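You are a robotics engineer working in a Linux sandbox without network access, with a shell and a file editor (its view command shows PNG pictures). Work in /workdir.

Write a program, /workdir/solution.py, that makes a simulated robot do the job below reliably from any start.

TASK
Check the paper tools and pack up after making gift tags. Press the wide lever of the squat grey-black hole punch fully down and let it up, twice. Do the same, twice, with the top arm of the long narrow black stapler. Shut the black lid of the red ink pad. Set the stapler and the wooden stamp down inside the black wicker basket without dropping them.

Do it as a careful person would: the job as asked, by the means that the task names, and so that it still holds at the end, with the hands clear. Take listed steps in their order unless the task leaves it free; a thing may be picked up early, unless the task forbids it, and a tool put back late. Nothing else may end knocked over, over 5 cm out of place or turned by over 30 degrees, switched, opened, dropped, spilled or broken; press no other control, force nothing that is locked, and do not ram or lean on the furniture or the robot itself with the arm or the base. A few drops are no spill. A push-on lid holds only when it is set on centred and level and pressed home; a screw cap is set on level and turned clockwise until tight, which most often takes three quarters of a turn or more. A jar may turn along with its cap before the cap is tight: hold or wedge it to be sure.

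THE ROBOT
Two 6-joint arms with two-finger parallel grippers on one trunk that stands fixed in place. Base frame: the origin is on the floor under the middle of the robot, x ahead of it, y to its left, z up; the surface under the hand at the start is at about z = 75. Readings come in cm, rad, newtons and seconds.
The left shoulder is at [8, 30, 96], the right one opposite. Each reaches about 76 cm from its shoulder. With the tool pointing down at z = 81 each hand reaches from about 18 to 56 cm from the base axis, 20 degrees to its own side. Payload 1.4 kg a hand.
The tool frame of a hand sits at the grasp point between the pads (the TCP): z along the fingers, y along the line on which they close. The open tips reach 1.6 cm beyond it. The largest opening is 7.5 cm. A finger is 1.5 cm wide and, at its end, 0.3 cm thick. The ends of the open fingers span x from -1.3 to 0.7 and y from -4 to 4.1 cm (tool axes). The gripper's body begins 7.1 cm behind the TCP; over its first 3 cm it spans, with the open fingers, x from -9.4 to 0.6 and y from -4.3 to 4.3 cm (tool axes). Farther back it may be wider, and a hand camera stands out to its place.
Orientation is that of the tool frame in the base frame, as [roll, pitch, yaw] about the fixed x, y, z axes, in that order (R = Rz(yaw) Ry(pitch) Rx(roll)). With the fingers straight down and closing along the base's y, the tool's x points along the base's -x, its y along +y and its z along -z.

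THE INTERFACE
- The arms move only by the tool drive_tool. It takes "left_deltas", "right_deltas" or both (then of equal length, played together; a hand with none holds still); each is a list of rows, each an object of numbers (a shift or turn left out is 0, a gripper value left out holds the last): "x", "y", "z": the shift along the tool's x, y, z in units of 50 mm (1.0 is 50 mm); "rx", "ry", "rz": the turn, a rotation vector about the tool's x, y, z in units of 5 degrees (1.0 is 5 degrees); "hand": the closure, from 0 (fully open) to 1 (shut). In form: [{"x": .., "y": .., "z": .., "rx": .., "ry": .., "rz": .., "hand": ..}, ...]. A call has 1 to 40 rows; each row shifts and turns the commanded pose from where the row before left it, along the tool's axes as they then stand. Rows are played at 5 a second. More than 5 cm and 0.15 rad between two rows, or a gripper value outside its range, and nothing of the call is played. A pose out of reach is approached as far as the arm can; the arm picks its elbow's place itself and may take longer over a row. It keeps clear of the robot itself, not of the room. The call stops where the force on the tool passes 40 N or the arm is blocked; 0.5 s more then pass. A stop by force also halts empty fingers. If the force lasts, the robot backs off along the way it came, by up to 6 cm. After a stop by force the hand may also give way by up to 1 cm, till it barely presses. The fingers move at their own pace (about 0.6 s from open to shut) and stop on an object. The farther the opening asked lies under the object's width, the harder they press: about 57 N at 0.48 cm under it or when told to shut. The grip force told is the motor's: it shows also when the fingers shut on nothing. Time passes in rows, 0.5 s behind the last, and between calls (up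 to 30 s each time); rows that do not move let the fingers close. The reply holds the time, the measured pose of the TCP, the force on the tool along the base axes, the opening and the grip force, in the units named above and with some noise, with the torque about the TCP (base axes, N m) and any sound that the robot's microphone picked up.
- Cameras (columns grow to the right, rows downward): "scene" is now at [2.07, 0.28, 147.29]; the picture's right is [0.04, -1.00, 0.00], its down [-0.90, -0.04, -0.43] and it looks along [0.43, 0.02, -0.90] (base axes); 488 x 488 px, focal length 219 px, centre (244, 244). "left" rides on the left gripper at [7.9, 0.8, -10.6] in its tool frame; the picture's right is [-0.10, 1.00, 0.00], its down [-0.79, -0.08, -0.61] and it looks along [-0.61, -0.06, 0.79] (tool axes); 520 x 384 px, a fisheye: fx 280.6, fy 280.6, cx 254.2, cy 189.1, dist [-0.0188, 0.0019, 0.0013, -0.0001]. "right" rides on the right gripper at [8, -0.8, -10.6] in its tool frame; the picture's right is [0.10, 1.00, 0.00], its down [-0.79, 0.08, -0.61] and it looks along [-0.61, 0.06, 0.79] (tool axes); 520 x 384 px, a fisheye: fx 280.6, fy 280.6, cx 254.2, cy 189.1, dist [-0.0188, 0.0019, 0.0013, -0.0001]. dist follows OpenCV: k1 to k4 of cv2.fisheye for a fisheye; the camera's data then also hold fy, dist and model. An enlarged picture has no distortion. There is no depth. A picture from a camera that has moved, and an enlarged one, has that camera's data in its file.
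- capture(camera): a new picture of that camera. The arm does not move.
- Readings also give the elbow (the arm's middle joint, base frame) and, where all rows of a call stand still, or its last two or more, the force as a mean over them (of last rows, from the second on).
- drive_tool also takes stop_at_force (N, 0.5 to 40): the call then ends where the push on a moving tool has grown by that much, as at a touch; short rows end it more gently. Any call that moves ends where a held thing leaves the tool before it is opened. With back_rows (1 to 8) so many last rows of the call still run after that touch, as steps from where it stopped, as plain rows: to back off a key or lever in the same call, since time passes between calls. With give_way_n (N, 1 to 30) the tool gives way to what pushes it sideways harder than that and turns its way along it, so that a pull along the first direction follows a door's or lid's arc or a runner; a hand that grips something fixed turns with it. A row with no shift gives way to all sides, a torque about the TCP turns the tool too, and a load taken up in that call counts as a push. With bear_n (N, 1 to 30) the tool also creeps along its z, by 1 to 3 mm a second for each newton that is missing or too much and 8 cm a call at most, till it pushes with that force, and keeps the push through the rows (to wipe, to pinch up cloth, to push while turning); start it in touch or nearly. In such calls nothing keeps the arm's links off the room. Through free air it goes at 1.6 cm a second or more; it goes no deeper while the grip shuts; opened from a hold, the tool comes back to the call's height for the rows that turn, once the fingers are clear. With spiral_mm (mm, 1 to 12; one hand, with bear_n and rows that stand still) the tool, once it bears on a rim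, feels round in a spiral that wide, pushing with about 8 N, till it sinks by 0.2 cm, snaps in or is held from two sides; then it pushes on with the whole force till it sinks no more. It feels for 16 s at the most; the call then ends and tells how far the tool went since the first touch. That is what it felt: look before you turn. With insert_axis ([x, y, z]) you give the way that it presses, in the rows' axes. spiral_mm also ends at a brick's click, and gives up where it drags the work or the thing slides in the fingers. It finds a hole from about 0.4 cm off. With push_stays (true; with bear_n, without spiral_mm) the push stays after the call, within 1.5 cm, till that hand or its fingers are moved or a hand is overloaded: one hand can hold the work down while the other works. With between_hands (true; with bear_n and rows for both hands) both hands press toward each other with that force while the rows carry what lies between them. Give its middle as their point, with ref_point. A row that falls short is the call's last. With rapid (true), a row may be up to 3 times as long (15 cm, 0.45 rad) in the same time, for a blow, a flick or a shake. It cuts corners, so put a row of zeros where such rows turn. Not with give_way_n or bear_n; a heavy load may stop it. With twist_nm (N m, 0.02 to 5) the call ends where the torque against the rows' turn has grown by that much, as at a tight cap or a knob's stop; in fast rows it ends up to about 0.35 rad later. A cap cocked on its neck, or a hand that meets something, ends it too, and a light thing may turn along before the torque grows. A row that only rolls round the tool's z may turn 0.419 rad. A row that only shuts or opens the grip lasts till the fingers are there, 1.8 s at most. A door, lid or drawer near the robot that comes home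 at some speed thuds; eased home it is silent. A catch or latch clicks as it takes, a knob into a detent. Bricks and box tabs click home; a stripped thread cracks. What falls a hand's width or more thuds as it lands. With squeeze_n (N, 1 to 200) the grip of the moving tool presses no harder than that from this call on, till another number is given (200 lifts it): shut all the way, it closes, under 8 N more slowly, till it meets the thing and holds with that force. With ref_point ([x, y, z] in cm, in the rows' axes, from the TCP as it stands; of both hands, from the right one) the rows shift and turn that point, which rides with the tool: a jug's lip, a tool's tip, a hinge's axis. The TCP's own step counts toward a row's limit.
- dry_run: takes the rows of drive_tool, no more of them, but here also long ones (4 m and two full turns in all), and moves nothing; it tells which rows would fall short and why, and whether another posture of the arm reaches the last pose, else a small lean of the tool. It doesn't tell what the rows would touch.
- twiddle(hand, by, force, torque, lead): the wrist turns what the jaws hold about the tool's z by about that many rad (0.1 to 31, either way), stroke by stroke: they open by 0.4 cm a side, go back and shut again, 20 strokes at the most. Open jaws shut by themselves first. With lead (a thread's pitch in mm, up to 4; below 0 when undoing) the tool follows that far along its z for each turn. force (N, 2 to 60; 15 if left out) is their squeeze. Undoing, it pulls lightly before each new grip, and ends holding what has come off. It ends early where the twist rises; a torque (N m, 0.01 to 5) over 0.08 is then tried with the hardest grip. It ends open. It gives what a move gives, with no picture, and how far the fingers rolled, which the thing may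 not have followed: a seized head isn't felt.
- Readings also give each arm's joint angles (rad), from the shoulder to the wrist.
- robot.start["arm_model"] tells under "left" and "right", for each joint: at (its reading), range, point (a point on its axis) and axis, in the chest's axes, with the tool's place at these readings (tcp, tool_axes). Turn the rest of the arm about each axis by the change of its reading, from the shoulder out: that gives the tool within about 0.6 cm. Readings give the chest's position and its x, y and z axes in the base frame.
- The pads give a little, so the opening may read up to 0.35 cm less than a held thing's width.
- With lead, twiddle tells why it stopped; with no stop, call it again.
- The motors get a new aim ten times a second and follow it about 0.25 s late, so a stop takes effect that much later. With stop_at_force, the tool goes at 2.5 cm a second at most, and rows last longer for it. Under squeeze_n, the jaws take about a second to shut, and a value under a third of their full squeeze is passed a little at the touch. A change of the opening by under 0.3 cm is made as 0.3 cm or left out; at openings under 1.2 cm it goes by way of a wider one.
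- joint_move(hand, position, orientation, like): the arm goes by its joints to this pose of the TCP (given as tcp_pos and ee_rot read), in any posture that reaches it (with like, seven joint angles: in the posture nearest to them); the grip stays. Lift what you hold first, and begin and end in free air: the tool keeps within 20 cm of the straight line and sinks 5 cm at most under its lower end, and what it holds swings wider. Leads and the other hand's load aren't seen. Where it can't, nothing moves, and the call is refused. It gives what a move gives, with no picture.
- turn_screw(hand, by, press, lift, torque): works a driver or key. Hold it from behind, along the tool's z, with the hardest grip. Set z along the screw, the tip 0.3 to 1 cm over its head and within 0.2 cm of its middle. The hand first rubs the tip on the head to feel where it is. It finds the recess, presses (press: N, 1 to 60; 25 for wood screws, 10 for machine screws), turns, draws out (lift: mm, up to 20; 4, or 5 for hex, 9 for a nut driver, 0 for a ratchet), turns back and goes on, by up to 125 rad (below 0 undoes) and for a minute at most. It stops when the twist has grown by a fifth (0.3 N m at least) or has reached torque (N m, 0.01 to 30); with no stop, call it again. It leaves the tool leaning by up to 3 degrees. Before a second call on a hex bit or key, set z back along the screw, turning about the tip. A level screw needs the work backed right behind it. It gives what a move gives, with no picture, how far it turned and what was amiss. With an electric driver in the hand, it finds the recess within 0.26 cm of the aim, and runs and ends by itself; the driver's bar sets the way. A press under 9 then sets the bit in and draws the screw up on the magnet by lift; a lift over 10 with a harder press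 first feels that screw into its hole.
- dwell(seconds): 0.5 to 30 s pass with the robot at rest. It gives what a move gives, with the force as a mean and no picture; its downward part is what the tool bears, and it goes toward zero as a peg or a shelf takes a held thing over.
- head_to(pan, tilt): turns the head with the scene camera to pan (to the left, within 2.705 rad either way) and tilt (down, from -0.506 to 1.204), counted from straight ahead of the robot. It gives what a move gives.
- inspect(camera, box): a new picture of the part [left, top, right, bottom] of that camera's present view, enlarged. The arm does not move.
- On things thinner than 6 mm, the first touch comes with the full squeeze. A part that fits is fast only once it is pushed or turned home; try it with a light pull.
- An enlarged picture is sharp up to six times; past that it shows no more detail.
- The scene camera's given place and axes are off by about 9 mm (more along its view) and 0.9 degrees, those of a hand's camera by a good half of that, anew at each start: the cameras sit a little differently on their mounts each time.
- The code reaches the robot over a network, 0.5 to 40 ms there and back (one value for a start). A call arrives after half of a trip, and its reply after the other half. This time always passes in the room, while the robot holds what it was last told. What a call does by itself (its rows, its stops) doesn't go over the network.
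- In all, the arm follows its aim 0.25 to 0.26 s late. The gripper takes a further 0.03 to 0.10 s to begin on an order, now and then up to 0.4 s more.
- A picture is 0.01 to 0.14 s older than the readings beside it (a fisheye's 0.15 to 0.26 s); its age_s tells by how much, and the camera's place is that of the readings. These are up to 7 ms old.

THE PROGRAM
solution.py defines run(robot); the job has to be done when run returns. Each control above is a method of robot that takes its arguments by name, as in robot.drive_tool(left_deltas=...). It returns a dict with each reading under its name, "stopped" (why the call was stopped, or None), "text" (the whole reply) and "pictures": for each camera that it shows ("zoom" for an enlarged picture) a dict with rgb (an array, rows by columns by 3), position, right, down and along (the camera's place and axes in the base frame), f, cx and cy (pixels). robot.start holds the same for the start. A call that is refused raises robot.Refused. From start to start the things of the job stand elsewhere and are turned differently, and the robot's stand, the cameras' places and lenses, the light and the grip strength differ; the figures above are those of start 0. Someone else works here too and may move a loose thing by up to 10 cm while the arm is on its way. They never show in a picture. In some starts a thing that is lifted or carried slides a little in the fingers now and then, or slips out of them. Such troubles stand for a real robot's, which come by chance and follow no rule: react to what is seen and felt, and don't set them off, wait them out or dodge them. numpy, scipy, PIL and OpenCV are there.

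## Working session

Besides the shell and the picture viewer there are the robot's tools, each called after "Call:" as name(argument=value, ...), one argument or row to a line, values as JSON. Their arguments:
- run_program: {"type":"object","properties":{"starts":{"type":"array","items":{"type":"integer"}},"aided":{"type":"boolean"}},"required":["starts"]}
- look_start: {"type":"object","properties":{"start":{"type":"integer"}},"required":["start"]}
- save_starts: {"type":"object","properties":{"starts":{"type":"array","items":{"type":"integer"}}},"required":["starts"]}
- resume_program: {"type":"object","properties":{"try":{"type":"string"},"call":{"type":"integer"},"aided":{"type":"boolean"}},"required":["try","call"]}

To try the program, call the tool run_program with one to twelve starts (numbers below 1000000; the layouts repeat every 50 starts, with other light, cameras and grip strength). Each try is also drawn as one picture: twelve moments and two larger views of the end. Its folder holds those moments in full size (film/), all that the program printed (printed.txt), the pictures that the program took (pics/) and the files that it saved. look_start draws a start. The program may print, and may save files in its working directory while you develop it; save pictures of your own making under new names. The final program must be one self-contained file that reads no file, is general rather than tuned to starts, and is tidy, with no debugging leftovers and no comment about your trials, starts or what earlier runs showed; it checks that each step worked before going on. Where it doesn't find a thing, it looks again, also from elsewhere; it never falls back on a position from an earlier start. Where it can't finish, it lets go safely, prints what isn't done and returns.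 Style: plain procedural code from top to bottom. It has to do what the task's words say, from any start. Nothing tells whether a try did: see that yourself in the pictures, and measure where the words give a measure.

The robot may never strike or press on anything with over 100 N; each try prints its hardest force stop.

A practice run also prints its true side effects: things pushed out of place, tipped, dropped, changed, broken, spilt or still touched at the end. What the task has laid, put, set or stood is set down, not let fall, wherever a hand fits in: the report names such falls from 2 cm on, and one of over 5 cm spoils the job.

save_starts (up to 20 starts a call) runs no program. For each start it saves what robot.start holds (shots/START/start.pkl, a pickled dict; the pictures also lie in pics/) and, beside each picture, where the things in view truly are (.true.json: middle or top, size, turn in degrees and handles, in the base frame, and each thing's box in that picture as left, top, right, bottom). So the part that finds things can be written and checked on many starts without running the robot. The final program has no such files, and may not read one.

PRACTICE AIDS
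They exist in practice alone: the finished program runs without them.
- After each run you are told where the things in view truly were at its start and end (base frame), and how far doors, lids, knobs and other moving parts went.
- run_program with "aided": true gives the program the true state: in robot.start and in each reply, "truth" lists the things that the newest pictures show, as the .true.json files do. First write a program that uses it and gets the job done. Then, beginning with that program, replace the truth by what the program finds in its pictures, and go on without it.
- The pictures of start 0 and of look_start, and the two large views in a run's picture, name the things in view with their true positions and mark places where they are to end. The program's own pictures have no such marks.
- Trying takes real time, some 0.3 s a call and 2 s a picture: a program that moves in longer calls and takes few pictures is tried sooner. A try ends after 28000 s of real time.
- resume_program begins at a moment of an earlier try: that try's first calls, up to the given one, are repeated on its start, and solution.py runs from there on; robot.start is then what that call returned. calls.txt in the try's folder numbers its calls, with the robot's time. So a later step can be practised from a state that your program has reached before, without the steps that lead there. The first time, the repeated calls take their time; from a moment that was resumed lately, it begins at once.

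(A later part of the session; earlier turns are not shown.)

Call:
run_program(
  starts=[17,8,28,3,9,13],
  aided=true,
)

```text
start 17: the program ran to its end; ended at 270 s after 126 calls; force stops 0; side effects: none; picture: runs/022_start17/film.png
truly, at the start (base frame, cm): hole punch lever middle [43.0, -20.0, 80.8], turned to -0.0 degrees (shut 0.0, open 16.0); stapler arm middle [41.1, -8.7, 79.1], turned to -0.0 degrees (shut 0.0, open 9.0); ink pad lid middle [61.9, -24.0, 79.4], turned to 100.0 degrees (shut 0.0, open 180.0); stapler middle [41.0, -8.7, 76.6], turned 3.0 degrees; boo basket middle [56.3, 26.5, 84.6], turned -179.0 degrees; boo stamp middle [60.3, 0.6, 78.6], turned -4.0 degrees; hole punch middle [42.0, -20.0, 76.9], turned 90.0 degrees; ink pad middle [57.0, -24.0, 75.7], turned -90.0 degrees; wooden gift tag middle [45.0, 60.0, 75.2], turned -90.0 degrees; pouch of peanut butter cups middle [70.5, -42.5, 84.7], turned -112.0 degrees; wooden gift tag middle [65.0, 60.0, 75.2], turned -90.0 degrees; tumbler lid middle [68.5, -61.5, 92.0], turned -80.0 degrees; halloween tumbler middle [68.5, -61.5, 83.6], turned -80.0 degrees
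truly, at the end (base frame, cm): hole punch lever middle [43.0, -20.0, 80.8], turned to -0.0 degrees (shut 0.0, open 16.0); stapler arm middle [60.8, 24.9, 79.7], turned to -0.0 degrees (shut 0.0, open 9.0); ink pad lid middle [61.9, -24.0, 79.4], turned to 100.0 degrees (shut 0.0, open 180.0); stapler middle [60.7, 24.9, 77.2], turned 12.0 degrees; boo basket middle [56.5, 26.5, 84.6], turned -179.0 degrees; boo stamp middle [48.8, 28.8, 79.2], turned 15.0 degrees; wooden gift tag middle [45.0, 60.0, 75.2], turned -90.0 degrees; hole punch middle [42.0, -20.0, 76.9], turned 90.0 degrees; tumbler lid middle [68.5, -61.5, 92.0], turned -80.0 degrees
truly, parts that move: hole punch lever turns from 0 (shut) to 16 (open) degrees: -0 at the start, -0 to -0 on the way, -0 at the end; stapler arm turns from 0 (shut) to 9 (open) degrees: -0 at the start, -0 to -0 on the way, -0 at the end; ink pad lid turns from 0 (shut) to 180 (open) degrees: 100 at the start, 100 to 100 on the way, 100 at the end; bath bomb box flap turns from 0 (shut) to 150 (open) degrees: 0 at the start, 0 to 0 on the way, 0 at the end
All done.

start 8: the program ran to its end; ended at 368 s after 181 calls; force stops 0; side effects: none; picture: runs/022_start8/film.png
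truly, at the start (base frame, cm): hole punch lever middle [38.0, -10.0, 80.8], turned to -0.0 degrees (shut 0.0, open 16.0); stapler arm middle [35.0, 9.5, 79.1], turned to -0.0 degrees (shut 0.0, open 9.0); ink pad lid middle [56.9, -14.0, 79.4], turned to 100.0 degrees (shut 0.0, open 180.0); stapler middle [35.1, 9.4, 76.6], turned 155.0 degrees; boo basket middle [47.8, 41.9, 84.6], turned -153.0 degrees; boo stamp middle [56.7, 10.4, 78.6], turned 162.0 degrees; hole punch middle [37.0, -10.0, 76.9], turned 90.0 degrees; ink pad middle [52.0, -14.0, 75.7], turned -90.0 degrees; pouch of peanut butter cups middle [65.5, -32.5, 84.7], turned -112.0 degrees; tumbler lid middle [63.5, -51.5, 92.0], turned -80.0 degrees; halloween tumbler middle [63.5, -51.5, 83.6], turned -80.0 degrees; straw middle [55.8, -60.0, 75.4], turned -87.0 degrees; wooden gift tag middle [40.0, 70.0, 75.2], turned -90.0 degrees; pouch of crispy chocolates middle [80.0, -41.5, 84.5], turned -102.0 degrees; black bath bomb box middle [74.8, 5.2, 80.4], turned -79.0 degrees
truly, at the end (base frame, cm): hole punch lever middle [38.0, -10.0, 80.8], turned to -0.0 degrees (shut 0.0, open 16.0); stapler arm middle [51.2, 42.8, 77.4], turned to -0.0 degrees (shut 0.0, open 9.0); ink pad lid middle [56.9, -14.0, 79.4], turned to 100.0 degrees (shut 0.0, open 180.0); stapler middle [51.5, 40.3, 77.5], turned -176.0 degrees; boo basket middle [47.8, 41.9, 84.6], turned -153.0 degrees; boo stamp middle [38.5, 41.2, 79.2], turned 120.0 degrees; wooden gift tag middle [40.0, 70.0, 75.2], turned -90.0 degrees; tumbler lid middle [63.5, -51.5, 92.0], turned -80.0 degrees; straw middle [55.8, -60.0, 75.4], turned -87.0 degrees; halloween tumbler middle [63.5, -51.5, 83.6], turned -80.0 degrees; pouch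 of peanut butter cups middle [65.5, -32.5, 84.7], turned -112.0 degrees
truly, parts that move: hole punch lever turns from 0 (shut) to 16 (open) degrees: -0 at the start, -0 to -0 on the way, -0 at the end; stapler arm turns from 0 (shut) to 9 (open) degrees: -0 at the start, -0 to 9 on the way, -0 at the end; ink pad lid turns from 0 (shut) to 180 (open) degrees: 100 at the start, 100 to 100 on the way, 100 at the end; bath bomb box flap turns from 0 (shut) to 150 (open) degrees: 0 at the start, 0 to 0 on the way, 0 at the end
All done.

start 28: the program ran to its end; ended at 440 s after 202 calls; force stops 0; side effects: stamp was dropped, not set down; picture: runs/022_start28/film.png
truly, at the start (base frame, cm): hole punch lever middle [43.0, -20.0, 80.8], turned to -0.0 degrees (shut 0.0, open 16.0); stapler arm middle [40.9, -3.3, 79.1], turned to -0.0 degrees (shut 0.0, open 9.0); ink pad lid middle [61.9, -24.0, 79.4], turned to 100.0 degrees (shut 0.0, open 180.0); stapler middle [40.8, -3.2, 76.6], turned -24.0 degrees; boo basket middle [55.0, 20.0, 84.6], turned 0.0 degrees; boo stamp middle [57.7, 2.2, 78.6], turned -152.0 degrees; hole punch middle [42.0, -20.0, 76.9], turned 90.0 degrees; ink pad middle [57.0, -24.0, 75.7], turned -90.0 degrees; wooden gift tag middle [45.0, 60.0, 75.2], turned -90.0 degrees; pouch of peanut butter cups middle [70.5, -42.5, 84.7], turned -112.0 degrees; wooden gift tag middle [65.0, 60.0, 75.2], turned -90.0 degrees; tumbler lid middle [68.5, -61.5, 92.0], turned -80.0 degrees; halloween tumbler middle [68.5, -61.5, 83.6], turned -80.0 degrees
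truly, at the end (base frame, cm): hole punch lever middle [43.0, -20.0, 80.8], turned to -0.0 degrees (shut 0.0, open 16.0); stapler arm middle [59.6, 19.3, 79.7], turned to -0.0 degrees (shut 0.0, open 9.0); ink pad lid middle [61.9, -24.0, 79.4], turned to 100.0 degrees (shut 0.0, open 180.0); stapler middle [59.5, 19.2, 77.2], turned 19.0 degrees; boo basket middle [55.1, 20.0, 84.6], turned 0.0 degrees; boo stamp middle [44.3, 25.6, 77.1], turned -129.0 degrees; wooden gift tag middle [45.0, 60.0, 75.2], turned -90.0 degrees; hole punch middle [42.0, -20.0, 76.9], turned 90.0 degrees; tumbler lid middle [68.5, -61.5, 92.0], turned -80.0 degrees; ink pad middle [57.0, -24.0, 75.7], turned -90.0 degrees; halloween tumbler middle [68.5, -61.5, 83.6], turned -80.0 degrees
truly, parts that move: hole punch lever turns from 0 (shut) to 16 (open) degrees: -0 at the start, -0 to -0 on the way, -0 at the end; stapler arm turns from 0 (shut) to 9 (open) degrees: -0 at the start, -0 to -0 on the way, -0 at the end; ink pad lid turns from 0 (shut) to 180 (open) degrees: 100 at the start, 100 to 100 on the way, 100 at the end; bath bomb box flap turns from 0 (shut) to 150 (open) degrees: 0 at the start, 0 to 0 on the way, 0 at the end
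The stamp fell into the basket and could not be set down anew.
All done.

start 3: the program ran to its end; ended at 283 s after 142 calls; force stops 0; side effects: none; picture: runs/022_start3/film.png
truly, at the start (base frame, cm): hole punch lever middle [48.0, -30.0, 80.8], turned to -0.0 degrees (shut 0.0, open 16.0); stapler arm middle [49.5, -17.7, 79.1], turned to -0.0 degrees (shut 0.0, open 9.0); ink pad lid middle [66.9, -34.0, 79.4], turned to 100.0 degrees (shut 0.0, open 180.0); stapler middle [49.4, -17.6, 76.6], turned -29.0 degrees; boo basket middle [53.9, 23.3, 84.6], turned 165.0 degrees; boo stamp middle [65.1, -20.0, 78.6], turned -59.0 degrees; hole punch middle [47.0, -30.0, 76.9], turned 90.0 degrees; wooden gift tag middle [50.0, 50.0, 75.2], turned -90.0 degrees; ink pad middle [62.0, -34.0, 75.7], turned -90.0 degrees; pouch of peanut butter cups middle [75.5, -52.5, 84.7], turned -112.0 degrees
truly, at the end (base frame, cm): hole punch lever middle [48.0, -30.0, 80.8], turned to -0.0 degrees (shut 0.0, open 16.0); stapler arm middle [57.4, 21.6, 79.7], turned to -0.0 degrees (shut 0.0, open 9.0); ink pad lid middle [66.9, -34.0, 79.4], turned to 100.0 degrees (shut 0.0, open 180.0); stapler middle [57.2, 21.6, 77.2], turned 2.0 degrees; boo basket middle [53.9, 23.3, 84.6], turned 165.0 degrees; boo stamp middle [46.3, 29.5, 79.2], turned -109.0 degrees; wooden gift tag middle [50.0, 50.0, 75.2], turned -90.0 degrees; hole punch middle [47.0, -30.0, 76.9], turned 90.0 degrees; ink pad middle [62.0, -34.0, 75.7], turned -90.0 degrees
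truly, parts that move: hole punch lever turns from 0 (shut) to 16 (open) degrees: -0 at the start, -0 to -0 on the way, -0 at the end; stapler arm turns from 0 (shut) to 9 (open) degrees: -0 at the start, -0 to -0 on the way, -0 at the end; ink pad lid turns from 0 (shut) to 180 (open) degrees: 100 at the start, 100 to 100 on the way, 100 at the end; bath bomb box flap turns from 0 (shut) to 150 (open) degrees: 0 at the start, 0 to 0 on the way, 0 at the end
All done.

start 9: the program ran to its end; ended at 251 s after 121 calls; force stops 0; side effects: none; picture: runs/022_start9/film.png
truly, at the start (base frame, cm): hole punch lever middle [38.0, -10.0, 80.8], turned to -0.0 degrees (shut 0.0, open 16.0); stapler arm middle [43.4, 3.2, 79.1], turned to -0.0 degrees (shut 0.0, open 9.0); ink pad lid middle [56.9, -14.0, 79.4], turned to 100.0 degrees (shut 0.0, open 180.0); stapler middle [43.5, 3.2, 76.6], turned -172.0 degrees; boo basket middle [43.8, 34.2, 84.6], turned -104.0 degrees; boo stamp middle [55.1, 8.2, 78.6], turned 111.0 degrees; hole punch middle [37.0, -10.0, 76.9], turned 90.0 degrees; ink pad middle [52.0, -14.0, 75.7], turned -90.0 degrees; pouch of peanut butter cups middle [65.5, -32.5, 84.7], turned -112.0 degrees; tumbler lid middle [63.5, -51.5, 92.0], turned -80.0 degrees; halloween tumbler middle [63.5, -51.5, 83.6], turned -80.0 degrees; straw middle [55.8, -60.0, 75.4], turned -87.0 degrees; wooden gift tag middle [40.0, 70.0, 75.2], turned -90.0 degrees; pouch of crispy chocolates middle [80.0, -41.5, 84.5], turned -102.0 degrees; black bath bomb box middle [74.8, 5.2, 80.4], turned -79.0 degrees
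truly, at the end (base frame, cm): hole punch lever middle [38.0, -10.0, 80.8], turned to -0.0 degrees (shut 0.0, open 16.0); stapler arm middle [43.0, 37.9, 79.7], turned to -0.0 degrees (shut 0.0, open 9.0); ink pad lid middle [56.9, -14.0, 79.4], turned to 100.0 degrees (shut 0.0, open 180.0); stapler middle [43.0, 38.0, 77.2], turned -92.0 degrees; boo basket middle [43.7, 34.1, 84.6], turned -104.0 degrees; boo stamp middle [45.7, 25.4, 79.2], turned -53.0 degrees; wooden gift tag middle [40.0, 70.0, 75.2], turned -90.0 degrees; tumbler lid middle [63.5, -51.5, 92.0], turned -80.0 degrees; halloween tumbler middle [63.5, -51.5, 83.6], turned -80.0 degrees; straw middle [55.8, -60.0, 75.4], turned -87.0 degrees; pouch of peanut butter cups middle [65.5, -32.5, 84.7], turned -112.0 degrees
truly, parts that move: hole punch lever turns from 0 (shut) to 16 (open) degrees: -0 at the start, -0 to -0 on the way, -0 at the end; stapler arm turns from 0 (shut) to 9 (open) degrees: -0 at the start, -0 to -0 on the way, -0 at the end; ink pad lid turns from 0 (shut) to 180 (open) degrees: 100 at the start, 100 to 100 on the way, 100 at the end; bath bomb box flap turns from 0 (shut) to 150 (open) degrees: 0 at the start, 0 to 0 on the way, 0 at the end
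All done.

start 13: the program ran to its end; ended at 295 s after 135 calls; force stops 0; side effects: none; picture: runs/022_start13/film.png
truly, at the start (base frame, cm): hole punch lever middle [43.0, -20.0, 80.8], turned to -0.0 degrees (shut 0.0, open 16.0); stapler arm middle [46.0, -5.1, 79.1], turned to -0.0 degrees (shut 0.0, open 9.0); ink pad lid middle [61.9, -24.0, 79.4], turned to 100.0 degrees (shut 0.0, open 180.0); stapler middle [45.9, -5.2, 76.6], turned 39.0 degrees; boo basket middle [55.0, 20.0, 84.6], turned 0.0 degrees; boo stamp middle [58.9, -13.3, 78.6], turned 2.0 degrees; hole punch middle [42.0, -20.0, 76.9], turned 90.0 degrees; ink pad middle [57.0, -24.0, 75.7], turned -90.0 degrees; wooden gift tag middle [45.0, 60.0, 75.2], turned -90.0 degrees; pouch of peanut butter cups middle [70.5, -42.5, 84.7], turned -112.0 degrees; wooden gift tag middle [65.0, 60.0, 75.2], turned -90.0 degrees; tumbler lid middle [68.5, -61.5, 92.0], turned -80.0 degrees; halloween tumbler middle [68.5, -61.5, 83.6], turned -80.0 degrees
truly, at the end (base frame, cm): hole punch lever middle [43.0, -20.0, 80.8], turned to -0.0 degrees (shut 0.0, open 16.0); stapler arm middle [59.0, 19.7, 79.7], turned to -0.0 degrees (shut 0.0, open 9.0); ink pad lid middle [61.9, -24.0, 79.4], turned to 100.0 degrees (shut 0.0, open 180.0); stapler middle [58.8, 19.7, 77.2], turned 24.0 degrees; boo basket middle [55.3, 20.0, 84.6], turned 0.0 degrees; boo stamp middle [46.8, 19.6, 79.2], turned 158.0 degrees; wooden gift tag middle [45.0, 60.0, 75.2], turned -90.0 degrees; hole punch middle [42.0, -20.0, 76.9], turned 90.0 degrees; tumbler lid middle [68.5, -61.5, 92.0], turned -80.0 degrees; halloween tumbler middle [68.5, -61.5, 83.6], turned -80.0 degrees
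truly, parts that move: hole punch lever turns from 0 (shut) to 16 (open) degrees: -0 at the start, -0 to -0 on the way, -0 at the end; stapler arm turns from 0 (shut) to 9 (open) degrees: -0 at the start, -0 to -0 on the way, -0 at the end; ink pad lid turns from 0 (shut) to 180 (open) degrees: 100 at the start, 100 to 100 on the way, 100 at the end; bath bomb box flap turns from 0 (shut) to 150 (open) degrees: 0 at the start, 0 to 0 on the way, 0 at the end
All done.
```

```bash
cd /workdir; ls; ls dev; cat dev/build.sh; wc -l dev/p*.py; ls runs | tail -20
```

```text
dev
pics
runs
shots
solution.py
start0
base.py
build.sh
e1.py
e2.py
e3.py
e4.py
e5.py
fingerfit.py
hook.py
inj_drop.py
m0.png
m1.png
m2.png
mont.py
p1_arm.py
p2_see.py
p3_plan.py
p4_job.py
shapefit.pkl
shapefit.py
sheet.py
sum.sh
t1.py
t10.py
t11.py
t12.py
t13.py
t14.py
t15.py
t16.py
t17.py
t2.py
t3.py
t4.py
t5.py
t6.py
t7.py
t8.py
t9.py
v.png
v2.png
#!/bin/bash
cd /workdir/dev
for f in p1_arm p2_see p3_plan p4_job; do cat $f.py; [ $f != p4_job ] && echo; done > ../solution.py
[ "$1" = dev ] && cat hook.py >> ../solution.py
[ -n "$2" ] && cat $2 >> ../solution.py
python3 -m py_compile ../solution.py && rm -rf ../__pycache__
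  229 dev/p1_arm.py
  607 dev/p2_see.py
  282 dev/p3_plan.py
  325 dev/p4_job.py
 1443 total
020_start0
020_start2
020_start27
020_start29
020_start4
020_start54
020_start6
020_start62
021_start1
021_start17
021_start21
021_start22
021_start28
021_start8
022_start13
022_start17
022_start28
022_start3
022_start8
022_start9
```

```bash
cd /workdir; cat dev/p1_arm.py
```

```text
"""Try the hole punch and the stapler, shut the ink pad, and pack the stapler and the stamp.

Things are found by fitting the outlines of simple solid models to the pictures: first
from the head, then from the working hand just before it touches them. Hand poses are
chosen among many candidates by reach and by clearance. Lengths are in cm.
"""
import cv2
import numpy as np
from scipy.ndimage import distance_transform_edt, map_coordinates
from scipy.spatial.transform import Rotation

PUNCH, STAPLER, PAD, STAMP, BASKET = "hole punch", "stapler", "ink pad", "stamp", "basket"
HANDS = ("left", "right")
TABLE = 75.0
UP = np.array([0.0, 0.0, 1.0])

# The arms. Joints are taken as: swing, shoulder, elbow, wrist pitch, wrist yaw, roll.
SWING_AXIS = {"left": np.array([6.0, 30.0, 96.0]), "right": np.array([6.0, -30.0, 96.0])}
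SHOULDER_OUT, UPPER_ARM, FOREARM, WRIST, ELBOW_ZERO = 2.0, 26.4, 25.22, 7.4, 0.2401
WRIST_TO_TCP = np.array([4.41, 0.0, 16.62])
JOINT_LOW = np.array([-2.5, -1.53, ELBOW_ZERO, -1.53, -1.53, -2.05])
JOINT_HIGH = np.array([2.5, 2.05, 3.05, 1.53, 1.53, 2.05])
JOINT_STIFFNESS = np.array([80.0, 80.0, 80.0, 11.0, 10.0, 10.0])  # N m / rad
FINGERTIP = np.array([0.0, 0.0, 1.6])
CAMERA = np.array([8.0, 0.0, -10.6])
WIDE_OPEN = 7.5
NO_LOAD = np.zeros((0, 4))
STILL = {"z": 0.0}


# ---------------------------------------------------------------- geometry

def turn(vector):
    """Rotation matrices from rotation vectors."""
    vector = np.asarray(vector, float)
    return Rotation.from_rotvec(vector.reshape(-1, 3)).as_matrix().reshape(vector.shape + (3,))


def about(axis, angle):
    """Rotation matrices about the x, y or z axis (0, 1, 2)."""
    return turn(np.multiply.outer(angle, np.eye(3)[axis]))


def turn_between(first, second):
    """The rotation vector, in the axes of first, that leads to second."""
    return Rotation.from_matrix(first.T @ second).as_rotvec()


def unit(vector):
    return vector / np.linalg.norm(vector, axis=-1, keepdims=True)


def ramp(value, zero_at, one_at):
    return np.clip((value - zero_at) / (one_at - zero_at), 0, 1)


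def grid(*axes):
    """All combinations of the given values, one to a row."""
    return np.stack(np.meshgrid(*axes, indexing="ij"), -1).reshape(-1, len(axes)).astype(float)


def attitude(heading, pitch, lean):
    """Tool orientation: fingers pitched from straight down toward the heading, then leant sideways."""
    return about(2, heading) @ about(0, lean) @ about(1, np.pi - np.asarray(pitch))


def bearing(hand, point):
    """The direction in which the arm sees a point."""
    offset = np.asarray(point)[..., :2] - SWING_AXIS[hand][:2]
    return np.arctan2(offset[..., 1], offset[..., 0])


def joints_for(hand, pos, rot):
    """Joint angles for tool poses; poses out of reach get a nearly straight elbow."""
    wrist = pos - rot @ WRIST_TO_TCP
    swing = bearing(hand, wrist)
    local = about(2, -swing) @ rot
    yaw = np.arcsin(np.clip(local[..., 1, 2], -1, 1))
    slope = np.arctan2(local[..., 0, 2], local[..., 2, 2]) % (2 * np.pi)
    roll = np.arctan2(local[..., 1, 0], local[..., 1, 1])
    offset = wrist - SWING_AXIS[hand]
    out = np.hypot(offset[..., 0], offset[..., 1]) - SHOULDER_OUT - WRIST * np.sin(slope)
    up = offset[..., 2] - WRIST * np.cos(slope)
    cosine = (out ** 2 + up ** 2 - UPPER_ARM ** 2 - FOREARM ** 2) / (2 * UPPER_ARM * FOREARM)
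    bend = np.arccos(np.clip(cosine, -1, np.cos(0.1)))
    shoulder = np.arctan2(out, up) - np.arctan2(FOREARM * np.sin(bend), UPPER_ARM + FOREARM * np.cos(bend))
    elbow = bend + ELBOW_ZERO
    return np.stack([swing, shoulder, elbow, slope - shoulder - elbow, yaw, roll], -1)


def links_for(hand, joints):
    """The elbow, the wrist's pitch axis, the wrist's centre and the wrist's axes."""
    swing, shoulder, elbow, pitch = np.moveaxis(joints[..., :4], -1, 0)
    plane = about(2, swing)
    at_elbow = SWING_AXIS[hand] + SHOULDER_OUT * plane[..., 0] + UPPER_ARM * (plane @ about(1, shoulder))[..., 2]
    at_pitch = at_elbow + FOREARM * (plane @ about(1, shoulder + elbow - ELBOW_ZERO))[..., 2]
    axes = plane @ about(1, shoulder + elbow + pitch)
    return at_elbow, at_pitch, at_pitch + WRIST * axes[..., 2], axes


def pose_for(hand, joints):
    """Tool poses for joint angles."""
    _, _, wrist, axes = links_for(hand, joints)
    rot = axes @ about(0, -joints[..., 4]) @ about(2, joints[..., 5])
    return wrist + rot @ WRIST_TO_TCP, rot


def joint_room(joints):
    """The least angle that any joint has left to its end; a stretched elbow counts as an end."""
    room = np.minimum(joints - JOINT_LOW, JOINT_HIGH - joints)
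    room[..., 2] = np.minimum((joints[..., 2] - ELBOW_ZERO - 0.08) / 2.5, room[..., 2])
    return room.min(-1)


def within_reach(hand, pos, rot):
    """The nearest poses that the joints allow; the place goes before the orientation."""
    for _ in range(3):
        reached, rot = pose_for(hand, np.clip(joints_for(hand, pos, rot), JOINT_LOW, JOINT_HIGH))
    return reached, rot


def hand_points(width):
    """Balls (x, y, z, radius; tool axes) that fill a gripper opened to this width."""
    balls = []
    finger = [(1.4, 0.4, -0.4, 0.3), (0.0, 0.5, -1.8, 0.6), (-1.5, 0.5, -3.3, 1.1),
              (-3.0, 0.5, -5.2, 1.9), (-4.6, 0.5, -8.8, 2.8), (-6.8, 0.5, -9.0, 2.8)]
    for z, near, far, thick in finger:
        for x in np.linspace(near, far, int((near - far) / 2.5) + 2):
            outer = thick * (1 - 0.4 * (near - x) / (near - far))
            balls += [(x, side * (width / 2 + outer - 0.2), z, 0.2) for side in (1, -1)]
    balls += [(x, y, -8.3, 1.3) for x in (-0.4, -4.4, -8.4) for y in (-3.3, 0, 3.3)]
    balls += [(-4.4, 0, -11.5, 3.2), (-4.4, 0, -15, 3.2), (-8.5, 0, -11, 1.8)]
    balls += [(x, 0, -11.9, 1.1) for x in (1, 3.5, 6)] + [(8.7, y, -11.5, 1.7) for y in (-0.7, 0.7)]
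    return np.array(balls)


def arm_points(hand, pos, rot, balls):
    """Centres and radii of the given tool balls and of the arm's links, for many poses."""
    elbow, pitch, wrist, axes = links_for(hand, joints_for(hand, pos, rot))
    links = [elbow + (pitch - elbow) * share for share in np.linspace(0, 1, 7)]
    links += [wrist, wrist - 5.5 * axes[..., 0], (wrist + pitch) / 2]
    centres = np.concatenate([pos[:, None] + balls[:, :3] @ rot.transpose(0, 2, 1), np.stack(links, 1)], 1)
    return centres, np.r_[balls[:, 3], 5.0, [3.6] * 5, 4.2, 4.0, 4.0, 4.0]


# ---------------------------------------------------------------- moving

def pose_of(job, hand):
    """The tool's pose as last read."""
    reading = job["reading"]
    return np.array(reading[hand + "_tcp_pos"]), Rotation.from_euler("xyz", reading[hand + "_ee_rot"]).as_matrix()


def lag_of(job, hand):
    """How far the command lies beyond the tool."""
    return job["aim"][hand][0] - pose_of(job, hand)[0]


def opening_of(job, hand):
    return job["reading"][hand + "_gripper_width"]


def told(job, words):
    """Whether the robot's last reply holds these words."""
    return words in job["reading"]["text"]


def drive(job, hand, rows):
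    """Play rows on one arm. False if the robot refused them or ended them early."""
    for first in range(0, len(rows), 40):
        try:
            job["reading"] = job["robot"].drive_tool(**{hand + "_deltas": rows[first:first + 40]})
            ended = job["reading"]["stopped"] or told(job, "out of reach")
        except job["robot"].Refused:
            ended = True
        if ended:
            job["aim"][hand] = pose_of(job, hand)
            return False
    return True


def in_steps(poses, pace):
    """The poses with as many in between as keep each step under pace cm and 0.1 rad."""
    steps = poses[:1]
    for (pos, rot), (next_pos, next_rot) in zip(poses, poses[1:]):
        spin = turn_between(rot, next_rot)
        count = int(max(np.linalg.norm(next_pos - pos) / pace, np.linalg.norm(spin) / 0.1)) + 1
        steps += [(pos + (next_pos - pos) * k / count, rot @ turn(spin * k / count)) for k in range(1, count + 1)]
    return steps


def follow(job, hand, poses, pace=2.5):
    """Lead the commanded pose through the given poses, as far as they are in reach, pace cm to a row."""
    places, rots = zip(*in_steps([job["aim"][hand], *poses], pace)[1:])
    path = in_steps([job["aim"][hand], *zip(*within_reach(hand, np.array(places), np.array(rots)))], 4.0)
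    rows = []
    for (pos, rot), (next_pos, next_rot) in zip(path, path[1:]):
        values = np.r_[(next_pos - pos) @ rot, np.degrees(turn_between(rot, next_rot))] / 5
        rows.append(dict(zip(("x", "y", "z", "rx", "ry", "rz"), values.tolist())))
    job["aim"][hand] = path[-1]
    return drive(job, hand, rows + [STILL])


def settle(job, hand, pos, tolerance=0.2):
    """Make up for sag and friction until the tool reads as being at pos."""
    for _ in range(3):
        miss = pos - pose_of(job, hand)[0]
        if np.linalg.norm(miss) < tolerance:
            break
        aim_pos, aim_rot = job["aim"][hand]
        follow(job, hand, [(aim_pos + 0.7 * np.clip(miss, -1, 1), aim_rot)], pace=0.4)


def set_opening(job, hand, width):
    drive(job, hand, [{"hand": float(np.clip(1 - width / WIDE_OPEN, 0, 1))}, STILL])


def pushing_aim(hand, pos, rot, force):
    """The command under which the springy arm, held at this pose, pushes down with this force."""
    joints = joints_for(hand, pos, rot)
    nudged_pos, nudged_rot = pose_for(hand, joints + 1e-4 * np.vstack([np.zeros(6), np.eye(6)]))
    height = (nudged_pos + nudged_rot @ FINGERTIP)[:, 2] / 100
    torque = -force * (height[1:] - height[0]) / 1e-4
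    return pose_for(hand, joints + torque / JOINT_STIFFNESS)


def tip_height(job, hand):
    pos, rot = pose_of(job, hand)
    return (pos + rot @ FINGERTIP)[2]
```

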